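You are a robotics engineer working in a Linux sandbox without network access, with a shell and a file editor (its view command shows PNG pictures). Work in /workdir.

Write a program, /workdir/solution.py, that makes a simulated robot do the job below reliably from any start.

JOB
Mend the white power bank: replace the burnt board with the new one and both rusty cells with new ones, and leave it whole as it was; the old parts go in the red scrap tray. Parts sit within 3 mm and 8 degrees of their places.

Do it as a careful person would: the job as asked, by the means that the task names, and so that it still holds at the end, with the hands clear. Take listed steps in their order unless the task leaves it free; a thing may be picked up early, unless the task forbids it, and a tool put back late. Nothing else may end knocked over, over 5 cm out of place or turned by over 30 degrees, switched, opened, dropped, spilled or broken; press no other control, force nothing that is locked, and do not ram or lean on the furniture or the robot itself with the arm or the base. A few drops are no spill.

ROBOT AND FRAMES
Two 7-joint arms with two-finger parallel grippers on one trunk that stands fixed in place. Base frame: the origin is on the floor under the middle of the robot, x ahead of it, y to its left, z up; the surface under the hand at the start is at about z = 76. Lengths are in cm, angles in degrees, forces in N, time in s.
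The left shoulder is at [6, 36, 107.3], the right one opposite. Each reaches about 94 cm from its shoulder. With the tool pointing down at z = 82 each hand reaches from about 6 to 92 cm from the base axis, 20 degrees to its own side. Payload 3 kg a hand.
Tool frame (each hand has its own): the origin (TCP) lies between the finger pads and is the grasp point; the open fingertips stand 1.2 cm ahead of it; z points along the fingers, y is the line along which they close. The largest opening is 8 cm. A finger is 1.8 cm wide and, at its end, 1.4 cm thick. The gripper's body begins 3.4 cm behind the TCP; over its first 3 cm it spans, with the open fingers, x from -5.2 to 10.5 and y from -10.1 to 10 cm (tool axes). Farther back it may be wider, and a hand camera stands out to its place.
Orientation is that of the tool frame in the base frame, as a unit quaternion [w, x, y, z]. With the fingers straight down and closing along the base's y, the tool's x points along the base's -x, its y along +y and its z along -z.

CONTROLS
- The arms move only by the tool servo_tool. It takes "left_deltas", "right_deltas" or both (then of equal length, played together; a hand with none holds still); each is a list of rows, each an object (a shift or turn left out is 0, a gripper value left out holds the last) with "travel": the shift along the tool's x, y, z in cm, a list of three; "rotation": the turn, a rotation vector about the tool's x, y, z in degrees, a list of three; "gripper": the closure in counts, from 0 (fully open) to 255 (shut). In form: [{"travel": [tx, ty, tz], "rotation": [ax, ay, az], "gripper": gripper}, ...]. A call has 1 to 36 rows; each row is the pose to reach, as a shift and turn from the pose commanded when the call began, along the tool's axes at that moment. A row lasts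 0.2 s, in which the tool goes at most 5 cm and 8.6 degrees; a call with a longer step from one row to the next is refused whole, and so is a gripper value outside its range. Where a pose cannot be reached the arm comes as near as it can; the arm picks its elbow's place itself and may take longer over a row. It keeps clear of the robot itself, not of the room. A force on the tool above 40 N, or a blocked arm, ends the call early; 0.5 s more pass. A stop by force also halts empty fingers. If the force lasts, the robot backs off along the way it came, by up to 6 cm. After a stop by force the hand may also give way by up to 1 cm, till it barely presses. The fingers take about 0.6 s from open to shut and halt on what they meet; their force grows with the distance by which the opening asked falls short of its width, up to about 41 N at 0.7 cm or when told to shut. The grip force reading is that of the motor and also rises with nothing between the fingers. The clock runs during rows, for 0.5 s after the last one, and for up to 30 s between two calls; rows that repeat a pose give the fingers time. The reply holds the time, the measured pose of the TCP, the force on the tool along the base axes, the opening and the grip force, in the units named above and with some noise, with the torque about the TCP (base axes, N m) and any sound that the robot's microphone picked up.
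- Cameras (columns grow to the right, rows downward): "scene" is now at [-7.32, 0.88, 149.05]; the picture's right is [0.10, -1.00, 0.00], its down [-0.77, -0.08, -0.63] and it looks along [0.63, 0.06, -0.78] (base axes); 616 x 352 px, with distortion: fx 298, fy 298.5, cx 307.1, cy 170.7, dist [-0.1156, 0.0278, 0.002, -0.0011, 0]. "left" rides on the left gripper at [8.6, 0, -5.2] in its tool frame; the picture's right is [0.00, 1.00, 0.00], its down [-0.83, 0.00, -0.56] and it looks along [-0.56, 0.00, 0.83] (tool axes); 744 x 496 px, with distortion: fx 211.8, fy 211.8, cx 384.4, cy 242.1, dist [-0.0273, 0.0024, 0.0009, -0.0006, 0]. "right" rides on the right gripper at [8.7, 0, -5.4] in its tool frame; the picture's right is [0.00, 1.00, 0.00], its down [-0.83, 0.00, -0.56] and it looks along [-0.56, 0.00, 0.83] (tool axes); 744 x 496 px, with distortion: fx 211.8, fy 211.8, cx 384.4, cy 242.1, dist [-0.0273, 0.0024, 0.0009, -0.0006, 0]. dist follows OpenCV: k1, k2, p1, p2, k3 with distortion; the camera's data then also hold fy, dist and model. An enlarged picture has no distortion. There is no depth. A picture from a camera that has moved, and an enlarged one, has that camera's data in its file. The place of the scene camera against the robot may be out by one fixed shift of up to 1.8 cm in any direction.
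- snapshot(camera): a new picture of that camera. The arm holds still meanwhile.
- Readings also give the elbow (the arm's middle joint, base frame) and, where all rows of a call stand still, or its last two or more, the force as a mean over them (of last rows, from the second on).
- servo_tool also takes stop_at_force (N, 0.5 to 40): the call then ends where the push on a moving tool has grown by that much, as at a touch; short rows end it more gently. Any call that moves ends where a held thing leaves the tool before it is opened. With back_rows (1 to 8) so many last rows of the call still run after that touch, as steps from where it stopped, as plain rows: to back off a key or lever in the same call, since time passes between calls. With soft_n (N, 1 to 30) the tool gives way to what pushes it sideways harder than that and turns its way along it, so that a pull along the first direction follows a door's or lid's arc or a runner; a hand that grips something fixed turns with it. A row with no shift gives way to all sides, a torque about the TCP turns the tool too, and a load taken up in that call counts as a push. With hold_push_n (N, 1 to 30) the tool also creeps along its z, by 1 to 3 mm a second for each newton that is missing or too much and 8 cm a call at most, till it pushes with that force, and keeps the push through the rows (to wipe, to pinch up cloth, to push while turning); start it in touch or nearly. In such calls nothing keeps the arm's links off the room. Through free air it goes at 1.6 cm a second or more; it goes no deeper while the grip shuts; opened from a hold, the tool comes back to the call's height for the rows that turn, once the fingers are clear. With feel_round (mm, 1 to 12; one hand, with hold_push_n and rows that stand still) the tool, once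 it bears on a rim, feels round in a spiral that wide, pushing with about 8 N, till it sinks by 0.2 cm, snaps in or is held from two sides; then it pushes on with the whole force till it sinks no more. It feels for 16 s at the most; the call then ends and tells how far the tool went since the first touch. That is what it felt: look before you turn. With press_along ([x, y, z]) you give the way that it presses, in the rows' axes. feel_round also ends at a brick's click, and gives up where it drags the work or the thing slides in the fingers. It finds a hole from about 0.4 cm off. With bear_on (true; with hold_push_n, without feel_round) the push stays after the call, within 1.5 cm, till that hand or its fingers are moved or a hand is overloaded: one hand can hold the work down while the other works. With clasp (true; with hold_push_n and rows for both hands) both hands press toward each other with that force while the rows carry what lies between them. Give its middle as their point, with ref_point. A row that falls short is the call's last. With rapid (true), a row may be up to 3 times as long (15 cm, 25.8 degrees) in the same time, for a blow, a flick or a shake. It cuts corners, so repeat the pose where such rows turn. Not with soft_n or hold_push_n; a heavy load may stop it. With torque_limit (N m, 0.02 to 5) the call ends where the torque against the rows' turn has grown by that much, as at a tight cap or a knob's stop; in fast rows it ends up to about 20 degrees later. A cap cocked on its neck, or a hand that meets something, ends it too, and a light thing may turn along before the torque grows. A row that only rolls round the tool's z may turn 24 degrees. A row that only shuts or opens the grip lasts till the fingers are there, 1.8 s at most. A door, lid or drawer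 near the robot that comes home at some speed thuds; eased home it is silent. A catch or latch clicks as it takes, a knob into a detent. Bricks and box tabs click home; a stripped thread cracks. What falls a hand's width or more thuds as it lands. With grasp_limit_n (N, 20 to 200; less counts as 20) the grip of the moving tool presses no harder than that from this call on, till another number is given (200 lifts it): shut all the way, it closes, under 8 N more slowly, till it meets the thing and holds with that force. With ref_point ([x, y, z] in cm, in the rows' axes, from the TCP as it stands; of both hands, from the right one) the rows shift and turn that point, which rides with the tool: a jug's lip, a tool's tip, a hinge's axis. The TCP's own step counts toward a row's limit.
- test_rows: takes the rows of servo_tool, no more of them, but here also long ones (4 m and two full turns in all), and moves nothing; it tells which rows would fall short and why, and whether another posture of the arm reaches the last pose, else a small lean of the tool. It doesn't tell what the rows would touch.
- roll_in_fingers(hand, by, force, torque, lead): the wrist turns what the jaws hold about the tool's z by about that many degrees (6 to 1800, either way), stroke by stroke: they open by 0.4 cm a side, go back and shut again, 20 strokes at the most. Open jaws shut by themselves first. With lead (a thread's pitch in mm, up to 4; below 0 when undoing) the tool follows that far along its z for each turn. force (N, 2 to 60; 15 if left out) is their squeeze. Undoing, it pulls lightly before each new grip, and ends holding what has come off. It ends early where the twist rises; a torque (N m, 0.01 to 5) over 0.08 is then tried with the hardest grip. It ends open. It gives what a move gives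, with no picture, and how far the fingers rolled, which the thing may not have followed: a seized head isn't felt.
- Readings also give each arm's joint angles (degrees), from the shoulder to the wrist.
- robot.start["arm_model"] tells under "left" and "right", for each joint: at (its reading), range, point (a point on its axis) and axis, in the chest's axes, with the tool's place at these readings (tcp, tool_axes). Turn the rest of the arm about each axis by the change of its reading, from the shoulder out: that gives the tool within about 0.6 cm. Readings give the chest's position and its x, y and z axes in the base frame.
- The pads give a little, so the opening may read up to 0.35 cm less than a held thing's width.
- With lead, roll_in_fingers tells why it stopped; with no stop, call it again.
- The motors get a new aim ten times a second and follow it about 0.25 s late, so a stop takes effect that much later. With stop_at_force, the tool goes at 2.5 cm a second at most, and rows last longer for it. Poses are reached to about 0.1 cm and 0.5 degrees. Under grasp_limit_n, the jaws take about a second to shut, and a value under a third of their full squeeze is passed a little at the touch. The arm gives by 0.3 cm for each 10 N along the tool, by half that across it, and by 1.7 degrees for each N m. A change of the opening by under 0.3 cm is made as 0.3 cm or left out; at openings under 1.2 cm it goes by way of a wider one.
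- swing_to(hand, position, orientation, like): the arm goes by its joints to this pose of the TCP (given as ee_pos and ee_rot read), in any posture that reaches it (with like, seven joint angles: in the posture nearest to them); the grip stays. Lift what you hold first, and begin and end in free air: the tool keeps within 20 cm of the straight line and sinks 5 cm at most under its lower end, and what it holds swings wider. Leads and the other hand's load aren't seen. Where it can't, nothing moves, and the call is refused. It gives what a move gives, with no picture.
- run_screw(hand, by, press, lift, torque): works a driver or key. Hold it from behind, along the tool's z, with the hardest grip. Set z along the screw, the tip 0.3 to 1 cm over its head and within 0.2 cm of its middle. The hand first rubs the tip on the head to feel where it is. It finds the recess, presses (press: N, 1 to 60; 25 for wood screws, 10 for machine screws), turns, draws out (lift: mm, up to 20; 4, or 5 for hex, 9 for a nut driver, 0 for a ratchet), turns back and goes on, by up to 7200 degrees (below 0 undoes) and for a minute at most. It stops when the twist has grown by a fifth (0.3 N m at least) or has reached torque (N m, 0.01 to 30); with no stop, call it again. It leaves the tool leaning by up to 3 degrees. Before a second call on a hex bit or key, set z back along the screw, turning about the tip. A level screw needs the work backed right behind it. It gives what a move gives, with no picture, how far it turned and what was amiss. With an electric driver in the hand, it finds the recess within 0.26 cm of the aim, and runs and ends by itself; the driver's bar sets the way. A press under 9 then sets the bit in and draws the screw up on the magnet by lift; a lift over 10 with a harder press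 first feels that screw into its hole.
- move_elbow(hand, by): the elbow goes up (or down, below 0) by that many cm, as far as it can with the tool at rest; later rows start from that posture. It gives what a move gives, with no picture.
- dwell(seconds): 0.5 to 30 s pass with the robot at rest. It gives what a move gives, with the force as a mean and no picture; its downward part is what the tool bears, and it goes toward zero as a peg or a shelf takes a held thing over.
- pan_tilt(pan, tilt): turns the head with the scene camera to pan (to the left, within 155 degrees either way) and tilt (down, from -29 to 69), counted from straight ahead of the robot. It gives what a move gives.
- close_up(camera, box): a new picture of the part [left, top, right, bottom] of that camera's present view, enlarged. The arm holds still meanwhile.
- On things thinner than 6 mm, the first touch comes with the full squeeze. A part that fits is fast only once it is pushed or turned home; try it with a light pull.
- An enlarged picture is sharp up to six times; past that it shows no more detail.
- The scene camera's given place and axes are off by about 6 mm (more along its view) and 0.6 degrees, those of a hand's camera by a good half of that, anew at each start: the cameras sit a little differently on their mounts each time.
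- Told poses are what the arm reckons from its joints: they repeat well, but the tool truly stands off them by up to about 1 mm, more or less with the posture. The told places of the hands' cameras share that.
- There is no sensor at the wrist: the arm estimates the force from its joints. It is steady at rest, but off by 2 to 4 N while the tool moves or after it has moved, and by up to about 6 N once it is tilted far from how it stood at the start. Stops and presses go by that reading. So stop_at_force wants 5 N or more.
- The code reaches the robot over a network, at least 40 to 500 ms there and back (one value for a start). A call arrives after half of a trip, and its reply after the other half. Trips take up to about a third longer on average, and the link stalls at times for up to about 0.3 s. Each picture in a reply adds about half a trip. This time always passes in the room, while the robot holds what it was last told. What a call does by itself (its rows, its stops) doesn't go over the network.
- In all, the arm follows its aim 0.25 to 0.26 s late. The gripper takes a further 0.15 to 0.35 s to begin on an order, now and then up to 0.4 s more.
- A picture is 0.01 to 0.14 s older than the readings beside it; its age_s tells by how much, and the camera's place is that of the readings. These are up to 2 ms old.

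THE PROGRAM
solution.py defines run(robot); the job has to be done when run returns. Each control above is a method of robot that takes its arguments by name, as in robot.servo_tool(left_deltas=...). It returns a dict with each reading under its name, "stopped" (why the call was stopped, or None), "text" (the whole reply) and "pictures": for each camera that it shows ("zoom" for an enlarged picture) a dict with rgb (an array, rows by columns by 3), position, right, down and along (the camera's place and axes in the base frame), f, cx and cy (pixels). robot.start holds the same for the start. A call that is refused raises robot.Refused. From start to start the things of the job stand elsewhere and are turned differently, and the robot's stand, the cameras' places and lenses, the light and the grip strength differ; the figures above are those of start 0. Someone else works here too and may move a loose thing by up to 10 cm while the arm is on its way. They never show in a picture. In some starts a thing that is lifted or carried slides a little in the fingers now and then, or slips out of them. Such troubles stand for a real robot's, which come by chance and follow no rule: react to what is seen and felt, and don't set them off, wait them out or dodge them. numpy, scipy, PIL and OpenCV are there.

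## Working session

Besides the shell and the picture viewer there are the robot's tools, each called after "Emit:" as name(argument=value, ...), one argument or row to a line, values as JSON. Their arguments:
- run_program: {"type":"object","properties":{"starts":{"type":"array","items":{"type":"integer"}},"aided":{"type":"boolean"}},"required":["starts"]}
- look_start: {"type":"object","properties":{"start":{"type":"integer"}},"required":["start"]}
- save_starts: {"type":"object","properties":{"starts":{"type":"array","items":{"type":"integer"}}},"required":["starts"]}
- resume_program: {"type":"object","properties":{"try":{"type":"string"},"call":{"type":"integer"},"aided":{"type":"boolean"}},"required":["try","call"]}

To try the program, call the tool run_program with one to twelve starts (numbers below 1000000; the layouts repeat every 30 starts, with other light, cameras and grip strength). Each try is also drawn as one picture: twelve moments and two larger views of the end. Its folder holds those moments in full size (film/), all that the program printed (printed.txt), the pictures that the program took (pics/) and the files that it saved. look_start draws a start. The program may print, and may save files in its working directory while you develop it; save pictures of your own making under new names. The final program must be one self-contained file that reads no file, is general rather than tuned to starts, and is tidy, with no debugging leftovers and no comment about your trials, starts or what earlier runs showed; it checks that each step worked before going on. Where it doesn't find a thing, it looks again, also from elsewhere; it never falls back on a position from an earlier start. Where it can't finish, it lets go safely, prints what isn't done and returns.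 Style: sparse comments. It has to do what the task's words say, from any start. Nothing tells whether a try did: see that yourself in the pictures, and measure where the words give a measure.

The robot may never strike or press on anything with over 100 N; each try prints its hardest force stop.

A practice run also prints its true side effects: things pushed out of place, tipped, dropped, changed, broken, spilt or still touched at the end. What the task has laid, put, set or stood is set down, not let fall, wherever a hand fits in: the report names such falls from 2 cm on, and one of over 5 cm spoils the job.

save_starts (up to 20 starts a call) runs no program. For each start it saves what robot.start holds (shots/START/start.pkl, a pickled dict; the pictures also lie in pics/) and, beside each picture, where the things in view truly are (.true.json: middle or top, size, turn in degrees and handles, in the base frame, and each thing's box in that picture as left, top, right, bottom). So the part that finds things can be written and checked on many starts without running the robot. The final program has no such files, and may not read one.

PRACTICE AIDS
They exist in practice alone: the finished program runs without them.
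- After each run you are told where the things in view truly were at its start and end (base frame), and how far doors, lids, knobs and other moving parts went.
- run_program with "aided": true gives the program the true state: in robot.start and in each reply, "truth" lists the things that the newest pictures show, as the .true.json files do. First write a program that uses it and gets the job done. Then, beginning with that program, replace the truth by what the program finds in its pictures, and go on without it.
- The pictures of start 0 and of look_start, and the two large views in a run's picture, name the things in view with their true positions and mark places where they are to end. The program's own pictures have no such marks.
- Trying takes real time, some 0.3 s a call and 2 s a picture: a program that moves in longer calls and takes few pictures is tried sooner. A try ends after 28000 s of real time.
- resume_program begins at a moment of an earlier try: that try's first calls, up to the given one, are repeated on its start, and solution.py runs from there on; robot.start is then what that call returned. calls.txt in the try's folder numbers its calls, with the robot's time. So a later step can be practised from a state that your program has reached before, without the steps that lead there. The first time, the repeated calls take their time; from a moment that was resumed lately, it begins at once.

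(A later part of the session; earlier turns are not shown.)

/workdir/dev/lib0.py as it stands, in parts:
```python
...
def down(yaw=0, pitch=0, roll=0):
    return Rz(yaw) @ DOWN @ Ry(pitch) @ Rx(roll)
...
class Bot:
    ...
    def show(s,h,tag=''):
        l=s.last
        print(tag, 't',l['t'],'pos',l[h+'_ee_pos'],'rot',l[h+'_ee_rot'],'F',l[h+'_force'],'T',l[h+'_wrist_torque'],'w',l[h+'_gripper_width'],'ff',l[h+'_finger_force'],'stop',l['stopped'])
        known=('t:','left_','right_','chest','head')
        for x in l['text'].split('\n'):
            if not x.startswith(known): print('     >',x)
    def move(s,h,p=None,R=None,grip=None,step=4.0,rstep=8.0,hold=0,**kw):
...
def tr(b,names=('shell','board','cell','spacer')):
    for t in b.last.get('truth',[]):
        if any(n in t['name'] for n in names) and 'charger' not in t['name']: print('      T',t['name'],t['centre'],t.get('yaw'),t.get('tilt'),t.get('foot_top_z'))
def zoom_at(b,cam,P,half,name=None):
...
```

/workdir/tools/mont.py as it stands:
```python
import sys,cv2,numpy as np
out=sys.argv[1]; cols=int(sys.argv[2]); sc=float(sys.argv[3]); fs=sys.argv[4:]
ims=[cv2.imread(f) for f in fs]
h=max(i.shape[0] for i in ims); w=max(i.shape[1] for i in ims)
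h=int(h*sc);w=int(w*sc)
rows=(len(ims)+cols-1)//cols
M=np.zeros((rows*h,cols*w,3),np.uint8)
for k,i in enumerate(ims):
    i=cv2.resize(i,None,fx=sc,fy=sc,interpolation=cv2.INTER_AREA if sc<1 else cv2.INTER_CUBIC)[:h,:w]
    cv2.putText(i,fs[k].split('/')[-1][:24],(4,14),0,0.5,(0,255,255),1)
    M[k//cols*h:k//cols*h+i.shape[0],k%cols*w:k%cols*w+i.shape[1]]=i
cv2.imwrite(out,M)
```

View /workdir/pics/m.png

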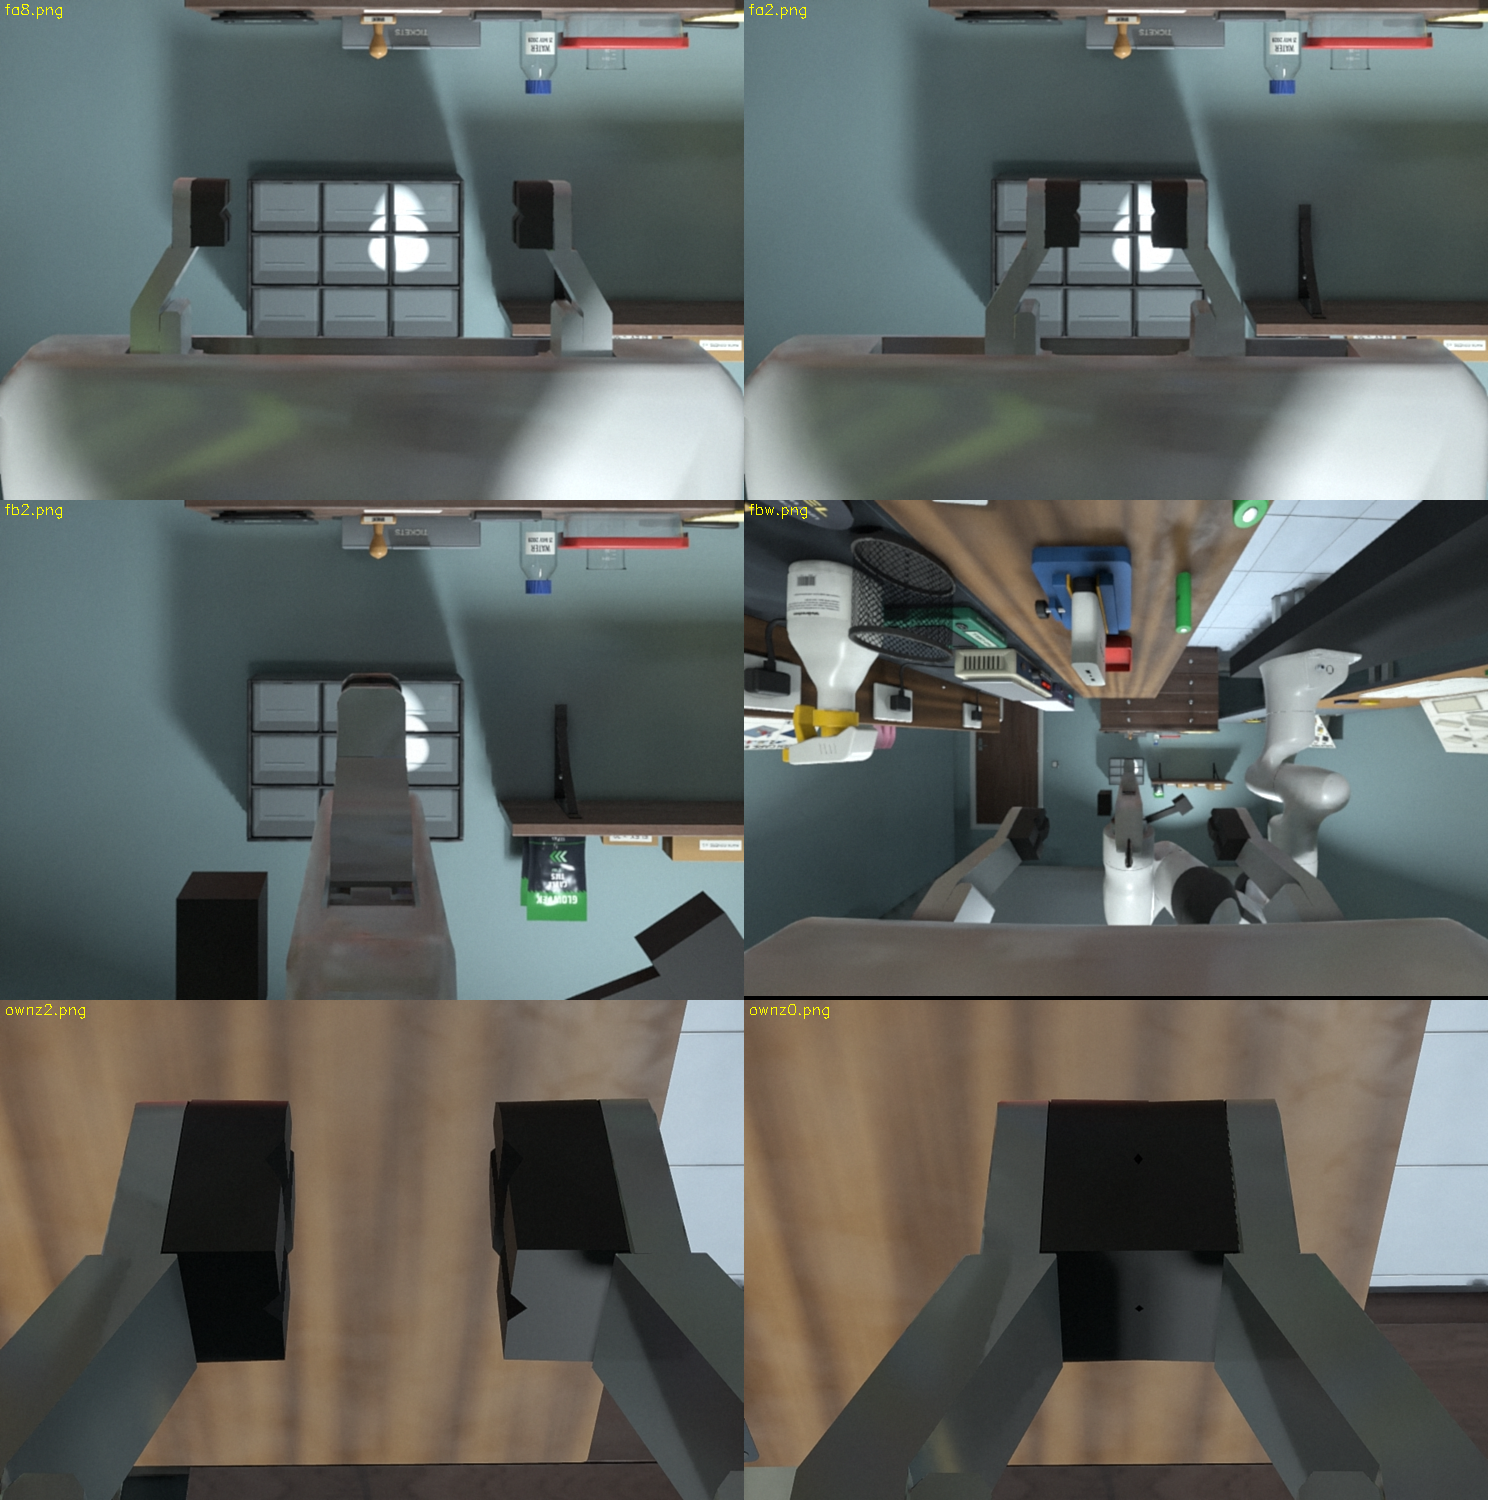

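View /workdir/pics/m2.png

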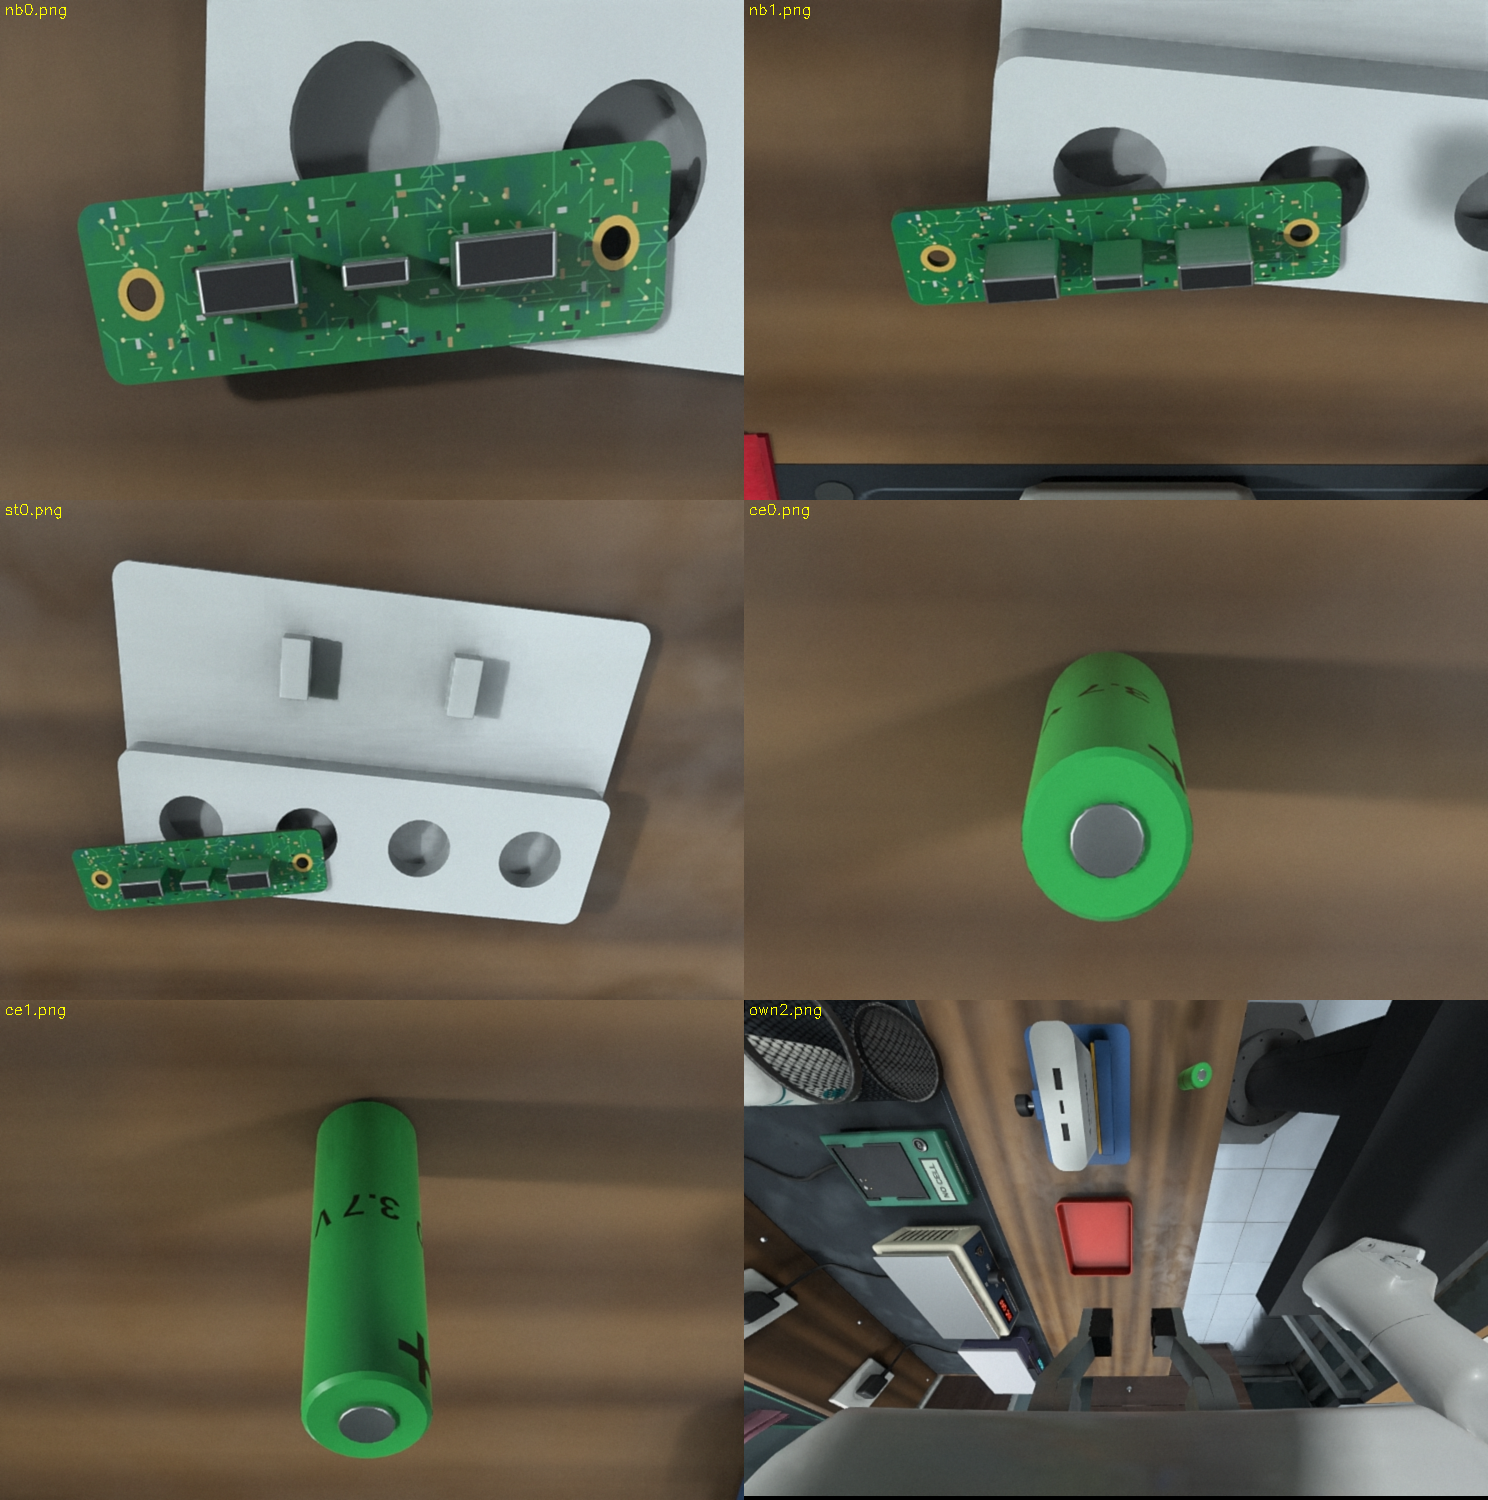

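```bash
cd /workdir; cat > dev/e4.py <<'E'
def run(robot):
    b=Bot(robot); L='left'; Rr='right'
    c=np.array([55.0,6.0,0]); D=down(-90)
    def P(dx,dy,z): return c+[dx,dy,z]
    def look_under(name,z,off):
        b.move(L,[45,12,z],D)
        b.move(Rr,[45,-8,96],down(90,-75))
        zoom_at(b,Rr,np.array([45,12,z-off]),60,name)
        b.move(Rr,[45,-25,100],down(90,-30))
    b.move(Rr,[45,-30,105],down(90,-30))
    b.move(L,P(0,0,98),D,grip=5)
    b.move(L,P(0,0,86),step=2)
    b.move(L,grip=0,hold=3); b.show(L,'shell grip')
    b.move(L,P(0,0,98),step=0.5); b.show(L,'shell up')
    zoom_at(b,L,b.cmd[L][0]+[0,0,-2],130,'hold_shell')
    look_under('under_shell',110,6)
    b.move(L,P(-12,20,95)); b.move(L,P(-12,20,83.5)); b.move(L,P(-12,20,82),step=0.1,stop_at_force=6); b.show(L,'shell down')
    b.move(L,grip=5,hold=3); b.move(L,P(-12,20,98))
    b.move(L,P(0,0,95),grip=2); b.move(L,P(0,0,87.4),step=1); b.show(L,'at board')
    zoom_at(b,L,P(0,0,86),90,'at_board')
    b.move(L,grip=0,hold=3); b.show(L,'board grip')
    for i in range(3):
        b.move(L,b.cmd[L][0]+[0,0,0.3],step=0.15,hold=2); b.show(L)
    b.move(L,P(0,0,95),step=1); zoom_at(b,L,b.cmd[L][0]+[0,0,-1],100,'hold_board')
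    b.last=robot.snapshot(camera='scene'); tr(b)
    look_under('under_board',106,1)
    b.move(L,P(-3,18.5,90)); b.move(L,P(-3,18.5,79)); b.move(L,P(-3,18.5,77),step=0.1,stop_at_force=6); b.show(L,'board down')
    b.move(L,grip=2,hold=3); b.move(L,P(-3,18.5,98))
    b.move(L,P(0,-5,94),grip=4); zoom_at(b,L,P(0,0,85.8),100,'spacer_top')
    b.move(L,P(0,0,94),grip=4); b.move(L,P(0,0,85.7),step=1); b.show(L,'at spacer')
    b.move(L,grip=0,hold=3); b.show(L,'spacer grip')
    for i in range(3):
        b.move(L,b.cmd[L][0]+[0,0,0.3],step=0.15,hold=2); b.show(L)
    b.move(L,P(0,0,95),step=1); zoom_at(b,L,b.cmd[L][0]+[0,0,-1],100,'hold_spacer')
    b.last=robot.snapshot(camera='scene'); tr(b)
    look_under('under_spacer',106,1)
    b.move(L,P(-12,31,90)); b.move(L,P(-12,31,78.5)); b.move(L,P(-12,31,76.5),step=0.1,stop_at_force=6); b.show(L,'spacer down')
    b.move(L,grip=4,hold=3); b.move(L,P(-12,31,98))
    for k,dy in enumerate((3.15,-1.05)):
        b.move(L,P(0,dy,94),grip=4); b.move(L,P(0,dy,84.5),step=1); b.show(L,'at cell')
        b.move(L,grip=0,hold=3); b.show(L,'cell grip')
        for i in range(3):
            b.move(L,b.cmd[L][0]+[0,0,0.3],step=0.15,hold=2); b.show(L)
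        b.move(L,P(0,dy,95),step=1); zoom_at(b,L,b.cmd[L][0]+[0,0,-2],100,'hold_cell')
        if k==0: look_under('under_cell',110,6)
        b.move(L,P(2,16+4*k,95)); b.move(L,P(2,16+4*k,83.5)); b.move(L,P(2,16+4*k,81.5),step=0.1,stop_at_force=6); b.show(L,'cell down')
        b.move(L,grip=4,hold=3); b.move(L,P(2,16+4*k,95))
    b.move(L,P(-5,35,105))
    for i,(yaw,off) in enumerate([(0,[8.7,0,90]),(0,[0,0,90]),(0,[-6,0,88]),(90,[0,5,92])]):
        b.move(Rr,P(0,0,100),down(yaw))
        b.move(Rr,c+off,down(yaw))
        zoom_at(b,Rr,P(0,0,81),90,f'base{i}')
    b.last=robot.snapshot(camera='scene'); tr(b)
E
cat dev/lib0.py dev/e4.py > solution.py
```

```text
(no output)
```

Emit:
run_program(
  starts=[0],
  aided=true,
)

```text
start 0: the program ran to its end; ended at 195 s after 98 calls; force stops 1, the hardest at 40 N; side effects: none; picture: runs/007_start0/film.png
truly, at the start (base frame, cm): green cell middle [43.5, 3.8, 79.2], turned 163.0 degrees; green cell middle [43.0, -9.4, 79.2], turned -148.0 degrees; new board middle [63.1, -18.5, 78.0], turned 95.0 degrees; white outer shell middle [55.0, 6.0, 83.5], turned -90.0 degrees; burnt board middle [55.0, 6.0, 86.4], turned -90.0 degrees; scrap top [55.0, 24.5, 76.4], turned -90.0 degrees; alcohol dish middle [74.0, -18.0, 84.4], slid to -0.0 (shut 0.0, open 0.7); alcohol dispenser middle [74.0, -18.0, 79.7], turned 90.0 degrees; warming plate dial middle [73.0, 30.8, 79.1], turned to -90.0 degrees (shut -90.0, open 90.0); new parts stand middle [59.8, -13.0, 76.7], turned -96.0 degrees; warming plate key middle [73.6, 25.2, 79.3], slid to -0.0 (shut 0.0, open 0.2); red scrap tray middle [55.0, 24.5, 77.2], turned -90.0 degrees; glue tin lid middle [74.0, -8.0, 77.7], turned 90.0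 degrees; tin of ultraviolet glue middle [74.0, -8.0, 77.0], turned 90.0 degrees; warming plate middle [80.3, 33.0, 79.7], turned -90.0 degrees; tool pot middle [74.5, 1.2, 80.9], turned 90.0 degrees
truly, at the end (base frame, cm): green cell middle [43.5, 3.8, 79.2], turned 163.0 degrees; green cell middle [55.0, 7.1, 82.0], turned -90.0 degrees; green cell middle [43.0, -9.4, 79.2], turned -148.0 degrees; green cell middle [55.0, 2.9, 82.0], turned -90.0 degrees; orange cell spacer middle [43.0, 37.0, 76.7], turned -88.0 degrees; new board middle [63.1, -18.5, 78.0], turned 95.0 degrees; white outer shell middle [43.0, 25.9, 79.8], turned -90.0 degrees; burnt board middle [52.1, 24.7, 77.0], turned -90.0 degrees; rusty cell middle [57.0, 22.0, 79.6], turned -90.0 degrees; rusty cell middle [57.0, 26.0, 79.6], turned -90.0 degrees; scrap top [55.0, 24.5, 76.4], turned -90.0 degrees; blue bench vice middle [55.9, 6.0, 78.0], turned -90.0 degrees; red scrap tray middle [55.0, 24.5, 77.2], turned -90.0 degrees; cell charger key middle [75.2, 9.7, 78.6], slid to -0.0 (shut 0.0, open 0.2); tool pot middle [74.5, 1.2, 80.9], turned 90.0 degrees; warming plate key middle [73.6, 25.2, 79.3], slid to -0.0 (shut 0.0, open 0.2)
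truly, parts that move: alcohol dish slides from 0 (shut) to 7 (open) mm: -0 at the start, -0 to -0 on the way, -0 at the end; warming plate dial turns from -90 (shut) to 90 (open) degrees: -90 at the start, -90 to -90 on the way, -90 at the end; warming plate key slides from 0 (shut) to 2 (open) mm: -0 at the start, -0 to -0 on the way, -0 at the end; ultraviolet lamp box key slides from 0 (shut) to 2 (open) mm: -0 at the start, -0 to -0 on the way, -0 at the end; cell charger key slides from 0 (shut) to 2 (open) mm: -0 at the start, -0 to -0 on the way, -0 at the end
e now lies on the row's line, as far along as the tool got
at cell t 149.9 pos [55.05, 4.97, 84.56] rot [0.002, 0.707, 0.708, -0.001] F [0.5, -0.7, 1.4] T [0.08, 0.01, 0.11] w 4.03 ff 0.1 stop None
     > left joints allow a turn about the tool's z of: [190.0, -210.0]
     > stops so far: 1, the hardest at 40 N
cell grip t 152.1 pos [55.04, 4.97, 84.56] rot [0.002, 0.707, 0.708, -0.001] F [0.5, -0.9, 1.4] T [0.07, 0.02, 0.11] w 1.75 ff 41.2 stop None
     > left joints allow a turn about the tool's z of: [190.0, -210.0]
     > stops so far: 1, the hardest at 40 N
 t 153.8 pos [55.05, 4.97, 84.77] rot [0.002, 0.707, 0.708, -0.001] F [0.4, -0.7, 0.7] T [0.07, 0.03, 0.09] w 1.75 ff 41.0 stop None
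     > left joints allow a turn about the tool's z of: [190.0, -210.0]
     > stops so far: 1, the hardest at 40 N
 t 155.5 pos [55.03, 4.96, 85.11] rot [0.002, 0.707, 0.708, -0.001] F [0.4, -0.9, 0.6] T [0.17, -0.08, 0.02] w 1.75 ff 41.5 stop None
     > left joints allow a turn about the tool's z of: [190.0, -210.0]
     > stops so far: 1, the hardest at 40 N
 t 157.3 pos [55.06, 5.0, 85.46] rot [0.002, 0.707, 0.708, -0.001] F [0.1, -0.6, 0.3] T [0.09, -0.07, 0.01] w 1.75 ff 40.8 stop None
     > left joints allow a turn about the tool's z of: [190.0, -210.0]
     > stops so far: 1, the hardest at 40 N
cell down t 169.0 pos [57.0, 26.01, 82.18] rot [0.002, 0.707, 0.708, -0.001] F [1.8, -1.3, 0.4] T [0.1, 0.22, 0.14] w 1.75 ff 40.6 stop stopped in row 17 (left hand): the force on the tool changed by as much as was asked; the commanded pose now lies on the row's line, as far along as the tool got
     > left joints allow a turn about the tool's z of: [170.0, -240.0]
     > stops so far: 1, the hardest at 40 N
     > stopped in row 17 (left hand): the force on the tool changed by as much as was asked; the commanded pose now lies on the row's line, as far along as the tool got
      T green cell [43.5, 3.8, 79.2] 163.0 0 [76.0, 82.5]
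      T green cell [55.0, 7.1, 82.0] -90.0 0 [78.8, 85.3]
      T green cell [43.0, -9.4, 79.2] -148.0 0 [76.0, 82.5]
      T green cell [55.0, 2.9, 82.0] -90.0 0 [78.8, 85.3]
      T orange cell spacer [43.0, 37.0, 76.7] -88.0 0 [76.0, 77.5]
      T new board [63.1, -18.5, 78.0] 95.0 0 [77.4, 78.6]
      T white outer shell [43.0, 25.9, 79.8] -90.0 0 [76.0, 83.7]
      T burnt board [52.1, 24.7, 77.0] -90.0 0 [76.4, 77.6]
      T rusty cell [57.0, 22.0, 79.6] -90.0 0 [76.4, 82.9]
      T rusty cell [57.0, 26.0, 79.6] -90.0 0 [76.4, 82.9]
```

```bash
cd /workdir; R=runs/007_start0; grep -v -e 'joints allow' -e 'stops so far' -e '> stopped' $R/printed.txt | cut -c1-190 | head -44; python3 tools/mont.py pics/m.png 2 1 $R/hold_shell.png $R/under_shell.png $R/at_board.png $R/hold_board.png $R/under_board.png $R/spacer_top.png;  python3 tools/mont.py pics/m2.png 2 1 $R/hold_spacer.png $R/under_spacer.png $R/hold_cell.png $R/under_cell.png $R/base0.png $R/base2.png
```

```text
shell grip t 10.9 pos [54.97, 6.02, 86.01] rot [0.002, 0.707, 0.707, 0.001] F [3.9, -0.7, 1.4] T [0.08, 0.11, 0.06] w 2.85 ff 41.0 stop None
shell up t 16.6 pos [54.98, 5.97, 97.99] rot [0.002, 0.708, 0.706, 0.001] F [-0.1, -1.0, -1.3] T [0.07, -0.07, 0.01] w 2.85 ff 41.0 stop None
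     > heard: pop
shell down t 31.8 pos [42.98, 25.93, 82.41] rot [0.002, 0.707, 0.707, 0.001] F [0.1, -0.9, 1.7] T [0.04, -0.11, 0.02] w 2.85 ff 41.4 stop stopped in row 15 (left hand): the force on the tool
at board t 40.4 pos [55.03, 6.01, 87.29] rot [0.001, 0.707, 0.707, 0.0] F [0.3, 0.0, 0.3] T [0.16, -0.12, 0.27] w 2.05 ff 0.0 stop None
board grip t 43.2 pos [55.04, 6.02, 87.31] rot [0.002, 0.707, 0.707, 0.001] F [0.4, 0.0, 0.4] T [0.16, -0.12, 0.28] w 0.23 ff 41.0 stop None
 t 45.0 pos [55.03, 6.0, 87.59] rot [0.002, 0.707, 0.707, 0.001] F [0.5, -0.4, 0.0] T [0.12, -0.01, 0.11] w 0.23 ff 41.1 stop None
 t 46.7 pos [55.05, 5.97, 87.94] rot [0.002, 0.707, 0.707, 0.001] F [0.1, 0.0, -0.2] T [0.04, -0.05, 0.09] w 0.23 ff 40.9 stop None
 t 48.4 pos [55.02, 6.0, 88.17] rot [0.002, 0.707, 0.707, 0.001] F [0.4, 0.2, -0.1] T [-0.07, -0.05, 0.04] w 0.23 ff 41.1 stop None
      T green cell [43.5, 3.8, 79.2] 163.0 0 [76.0, 82.5]
      T green cell [55.0, 7.1, 82.0] -90.0 0 [78.8, 85.3]
      T green cell [43.0, -9.4, 79.2] -148.0 0 [76.0, 82.5]
      T green cell [55.0, 2.9, 82.0] -90.0 0 [78.8, 85.3]
      T orange cell spacer [55.0, 6.0, 85.6] -90.0 0 [84.9, 86.4]
      T new board [63.1, -18.5, 78.0] 95.0 0 [77.4, 78.6]
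      T white outer shell [43.0, 25.9, 79.8] -90.0 0 [76.0, 83.7]
      T burnt board [55.1, 6.0, 94.0] -90.0 0 [93.4, 94.6]
      T rusty cell [55.0, 9.2, 82.0] -90.0 0 [78.8, 85.3]
      T rusty cell [55.0, 5.0, 82.0] -90.0 0 [78.8, 85.3]
board down t 64.8 pos [52.07, 24.57, 80.15] rot [-0.006, 0.708, 0.706, -0.007] F [0.4, -0.8, 1.5] T [0.17, 0.08, 0.17] w 0.23 ff 41.3 stop stopped in row 5 (left hand): the force on the tool
at spacer t 76.2 pos [54.97, 6.03, 85.64] rot [-0.004, 0.707, 0.707, -0.003] F [0.0, -1.4, 0.7] T [-0.01, -0.01, 0.17] w 4.03 ff 0.1 stop None
spacer grip t 78.3 pos [54.97, 6.05, 85.63] rot [-0.005, 0.707, 0.707, -0.004] F [0.1, -1.3, 0.3] T [-0.02, 0.01, 0.19] w 2.3 ff 40.6 stop None
 t 80.1 pos [54.94, 6.07, 85.89] rot [-0.005, 0.707, 0.707, -0.004] F [0.0, -1.5, 0.0] T [0.01, 0.02, 0.23] w 2.3 ff 40.9 stop None
 t 81.8 pos [54.98, 6.05, 86.2] rot [-0.005, 0.707, 0.707, -0.004] F [-0.3, -0.9, -0.2] T [-0.04, -0.02, 0.2] w 2.3 ff 40.3 stop None
 t 83.6 pos [54.93, 6.06, 86.45] rot [-0.005, 0.707, 0.707, -0.004] F [-0.1, -0.7, -0.3] T [-0.06, -0.03, 0.23] w 2.3 ff 40.8 stop None
      T green cell [43.5, 3.8, 79.2] 163.0 0 [76.0, 82.5]
      T green cell [55.0, 7.1, 82.0] -90.0 0 [78.8, 85.3]
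      T green cell [43.0, -9.4, 79.2] -148.0 0 [76.0, 82.5]
      T green cell [55.0, 2.9, 82.0] -90.0 0 [78.8, 85.3]
      T orange cell spacer [54.9, 6.0, 94.9] -90.0 1 [94.2, 95.7]
      T new board [63.1, -18.5, 78.0] 95.0 0 [77.4, 78.6]
      T white outer shell [43.0, 25.9, 79.8] -90.0 0 [76.0, 83.7]
      T burnt board [52.0, 24.7, 77.0] -90.0 0 [76.4, 77.6]
      T rusty cell [55.0, 9.2, 82.0] -90.0 0 [78.8, 85.3]
      T rusty cell [55.0, 5.0, 82.0] -90.0 0 [78.8, 85.3]
spacer down t 102.5 pos [43.0, 37.02, 77.23] rot [-0.001, 0.707, 0.707, 0.004] F [1.4, 0.0, 1.8] T [-0.05, 0.18, 0.13] w 2.3 ff 40.9 stop stopped in row 15 (left hand): the force on the tool
at cell t 113.9 pos [54.99, 9.21, 84.56] rot [0.0, 0.707, 0.707, 0.004] F [0.4, -0.4, 0.1] T [0.03, 0.11, 0.23] w 4.0 ff 0.1 stop None
cell grip t 116.1 pos [54.99, 9.22, 84.58] rot [0.0, 0.707, 0.707, 0.004] F [0.3, -0.3, 0.6] T [0.03, 0.08, 0.24] w 1.75 ff 41.2 stop None
 t 117.8 pos [54.99, 9.24, 84.85] rot [0.0, 0.707, 0.707, 0.004] F [-0.4, 0.1, -0.6] T [-0.05, 0.04, 0.09] w 1.75 ff 41.5 stop None
 t 119.5 pos [54.97, 9.22, 85.2] rot [0.0, 0.707, 0.707, 0.004] F [-0.5, 0.1, -0.8] T [0.05, -0.14, 0.04] w 1.75 ff 40.9 stop None
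 t 121.2 pos [54.97, 9.2, 85.52] rot [0.0, 0.707, 0.707, 0.004] F [-0.3, 0.4, -0.5] T [-0.03, -0.1, -0.03] w 1.75 ff 40.9 stop None
cell down t 141.4 pos [56.97, 22.06, 82.2] rot [0.001, 0.707, 0.707, 0.001] F [1.1, -0.3, 0.4] T [0.03, 0.08, 0.3] w 1.73 ff 41.0 stop stopped in row 17 (left hand): the force on the tool ch
at cell t 149.9 pos [55.05, 4.97, 84.56] rot [0.002, 0.707, 0.708, -0.001] F [0.5, -0.7, 1.4] T [0.08, 0.01, 0.11] w 4.03 ff 0.1 stop None
cell grip t 152.1 pos [55.04, 4.97, 84.56] rot [0.002, 0.707, 0.708, -0.001] F [0.5, -0.9, 1.4] T [0.07, 0.02, 0.11] w 1.75 ff 41.2 stop None
```

View /workdir/pics/m.png

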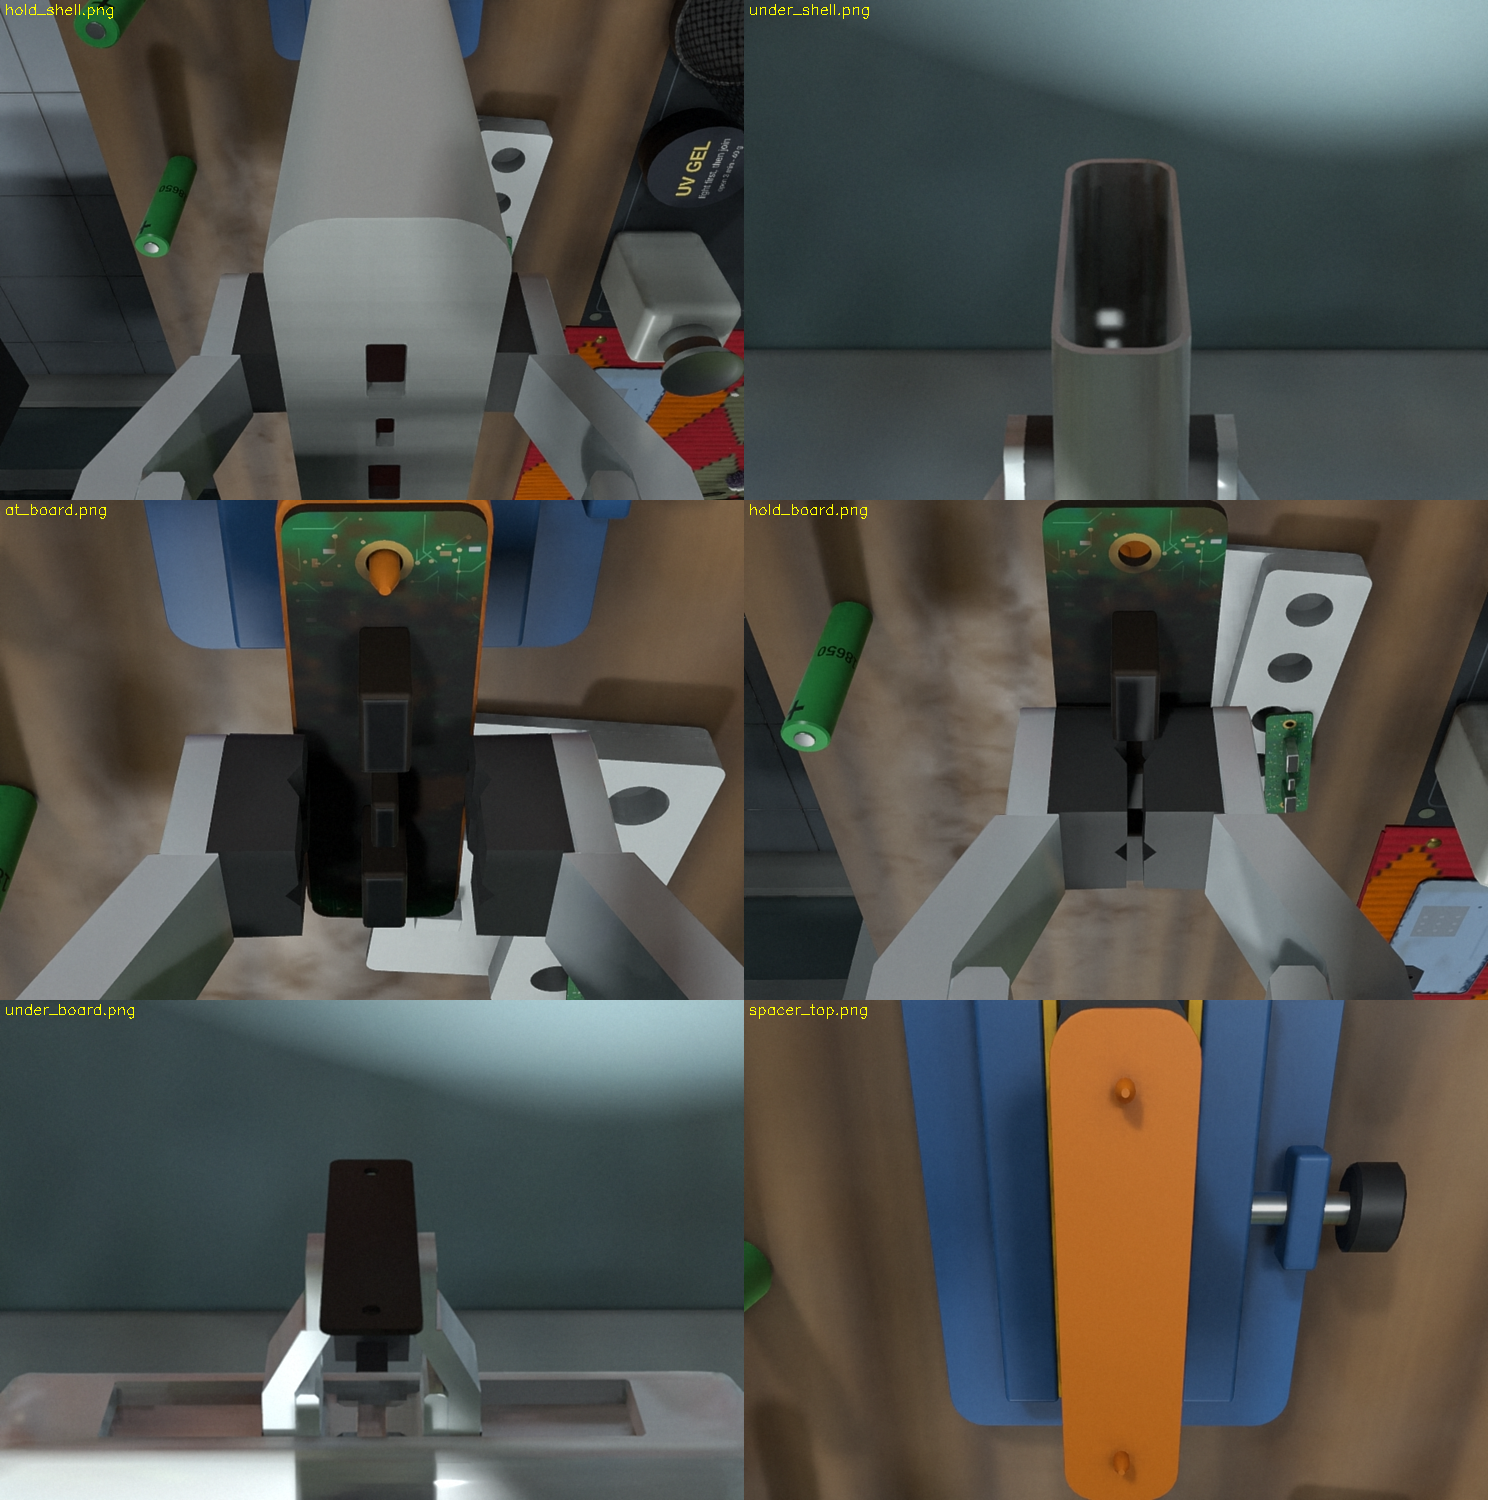

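View /workdir/pics/m2.png

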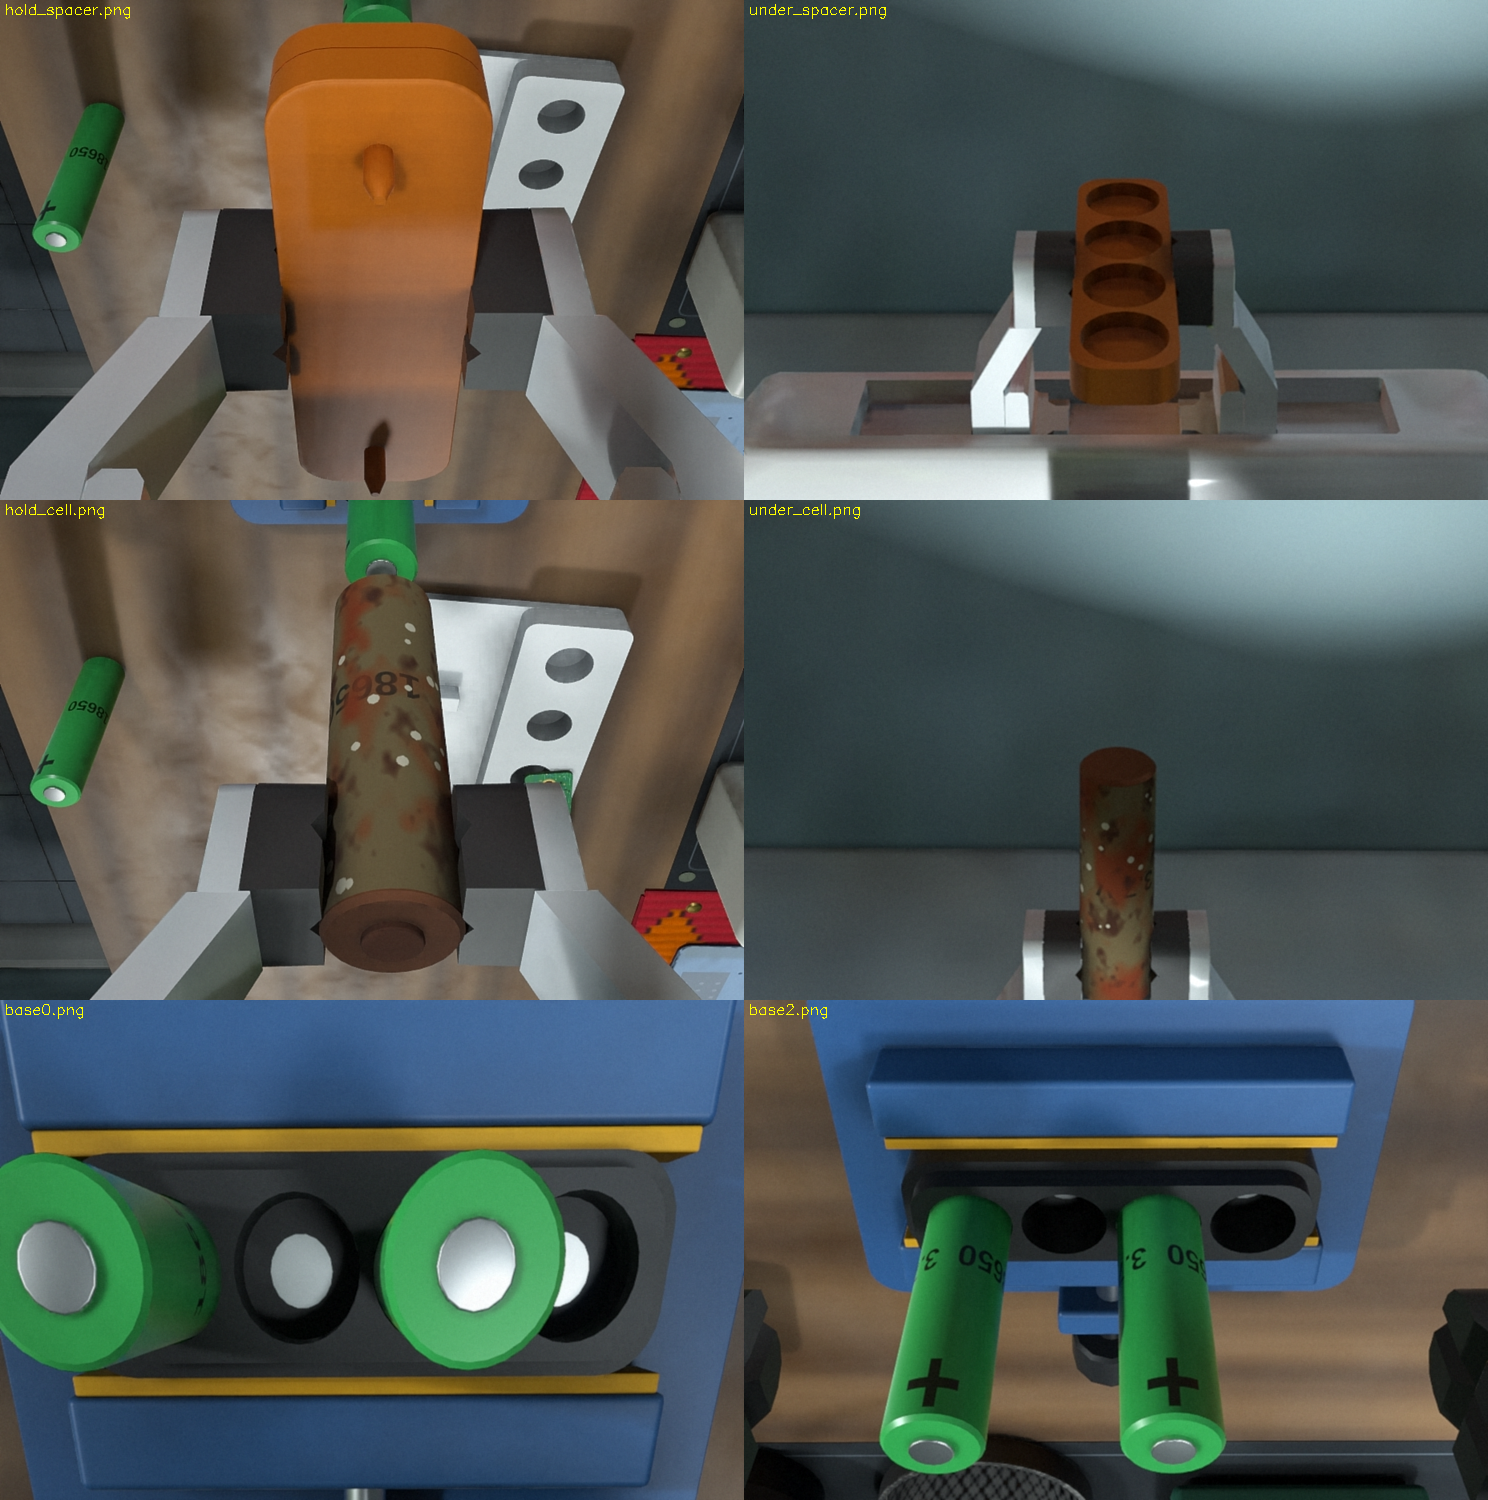

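```bash
cd /workdir; cat > dev/e5.py <<'E'
def run(robot):
    b=Bot(robot); L='left'; Rr='right'
    c=np.array([55.0,6.0,0]); D=down(-90)
    def P(dx,dy,z): return c+[dx,dy,z]
    def look():
        b.last=robot.snapshot(camera='scene'); tr(b)
    b.move(Rr,[50,-30,105],down(90))
    for cell,dy in (([43.5,3.8],3.15),([43.0,-9.4],-1.05)):
        b.move(L,[*cell,100],D,grip=4); b.move(L,[*cell,85]); b.move(L,[*cell,81.7+(0 if dy<0 else 0)],step=1,stop_at_force=8); b.show(L,'at cell')
        b.move(L,grip=0,hold=3); b.show(L,'cell grip')
        b.move(L,[*cell,95]); zoom_at(b,L,b.cmd[L][0]+[0,0,-2],100,'hold_cell')
        b.move(L,P(0,dy,95)); b.move(L,P(0,dy,86.5),step=0.5,stop_at_force=6); b.show(L,'above hole')
        b.move(L,P(0,dy,84),step=0.1,stop_at_force=8); b.show(L,'cell in')
        b.move(L,grip=4,hold=3); b.move(L,P(0,dy,95))
    look()
    b.move(L,P(-12,31,98),down(-88),grip=4); b.move(L,P(-12,31,79)); b.move(L,P(-12,31,77.35),step=0.3); b.show(L,'at spacer')
    b.move(L,grip=0,hold=3); b.show(L,'spacer grip')
    b.move(L,P(-12,31,95)); b.move(L,P(0,0,95),D); b.move(L,P(0,0,87.2),step=1); zoom_at(b,L,P(0,0,85.5),110,'spacer_above')
    b.move(L,P(0,0,85),step=0.08,stop_at_force=8); b.show(L,'spacer on')
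    b.move(L,grip=4,hold=3); b.move(L,P(0,0,95)); look()
    b.move(L,P(0,30,105))
    nb=np.array([63.1,-18.5,0])
    b.move(Rr,nb+[0,0,95],down(95),grip=2); b.move(Rr,nb+[0,0,80]); b.move(Rr,nb+[0,0,78.95],step=0.3); b.show(Rr,'at board')
    b.move(Rr,grip=0,hold=3); b.show(Rr,'board grip')
    b.move(Rr,nb+[0,0,95]); b.move(Rr,P(0,0,95),down(90)); b.move(Rr,P(0,0,88.5),step=1); zoom_at(b,Rr,P(0,0,86.5),110,'board_above')
    b.move(Rr,P(0,0,86.8),step=0.08,stop_at_force=8); b.show(Rr,'board on')
    b.move(Rr,grip=2,hold=3); b.move(Rr,P(0,0,95)); zoom_at(b,Rr,P(0,0,86.5),110,'board_on');look()
    b.move(Rr,[50,-30,105],down(90))
    b.move(L,[43,25.9,98],D,grip=5); b.move(L,[43,25.9,82.4],step=2); b.move(L,grip=0,hold=3); b.show(L,'shell grip')
    b.move(L,[43,25.9,98]); b.move(L,P(0,0,98)); b.move(L,P(0,0,94.5),step=1)
    b.move(L,P(0,0,85),step=0.3,stop_at_force=8); b.show(L,'shell on')
    b.move(L,P(0,0,85),step=0.05,stop_at_force=25); b.show(L,'shell on')
    b.move(L,grip=5,hold=3); b.move(L,P(0,0,98)); look()
E
cat dev/lib0.py dev/e5.py > solution.py; sed -i 's/s=b.r.start; pic=dict(s\[.pictures.\]\[cam\])/s=b.first(cam); pic=dict(s["pictures"][cam])/' dev/lib0.py; cat >> dev/lib0.py <<'E'
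def _first(b,cam):
    if not hasattr(b,'_f'): b._f={}
    if cam not in b._f: b._f[cam]=b.r.start if cam in b.r.start['pictures'] else b.r.snapshot(camera=cam)
    return b._f[cam]
Bot.first=_first
E
cat dev/lib0.py dev/e5.py > solution.py; tail -3 runs/007_start0/calls.txt
```

```text
96 193.9 s servo_tool
97 194.3 s close_up
98 195.1 s snapshot
```

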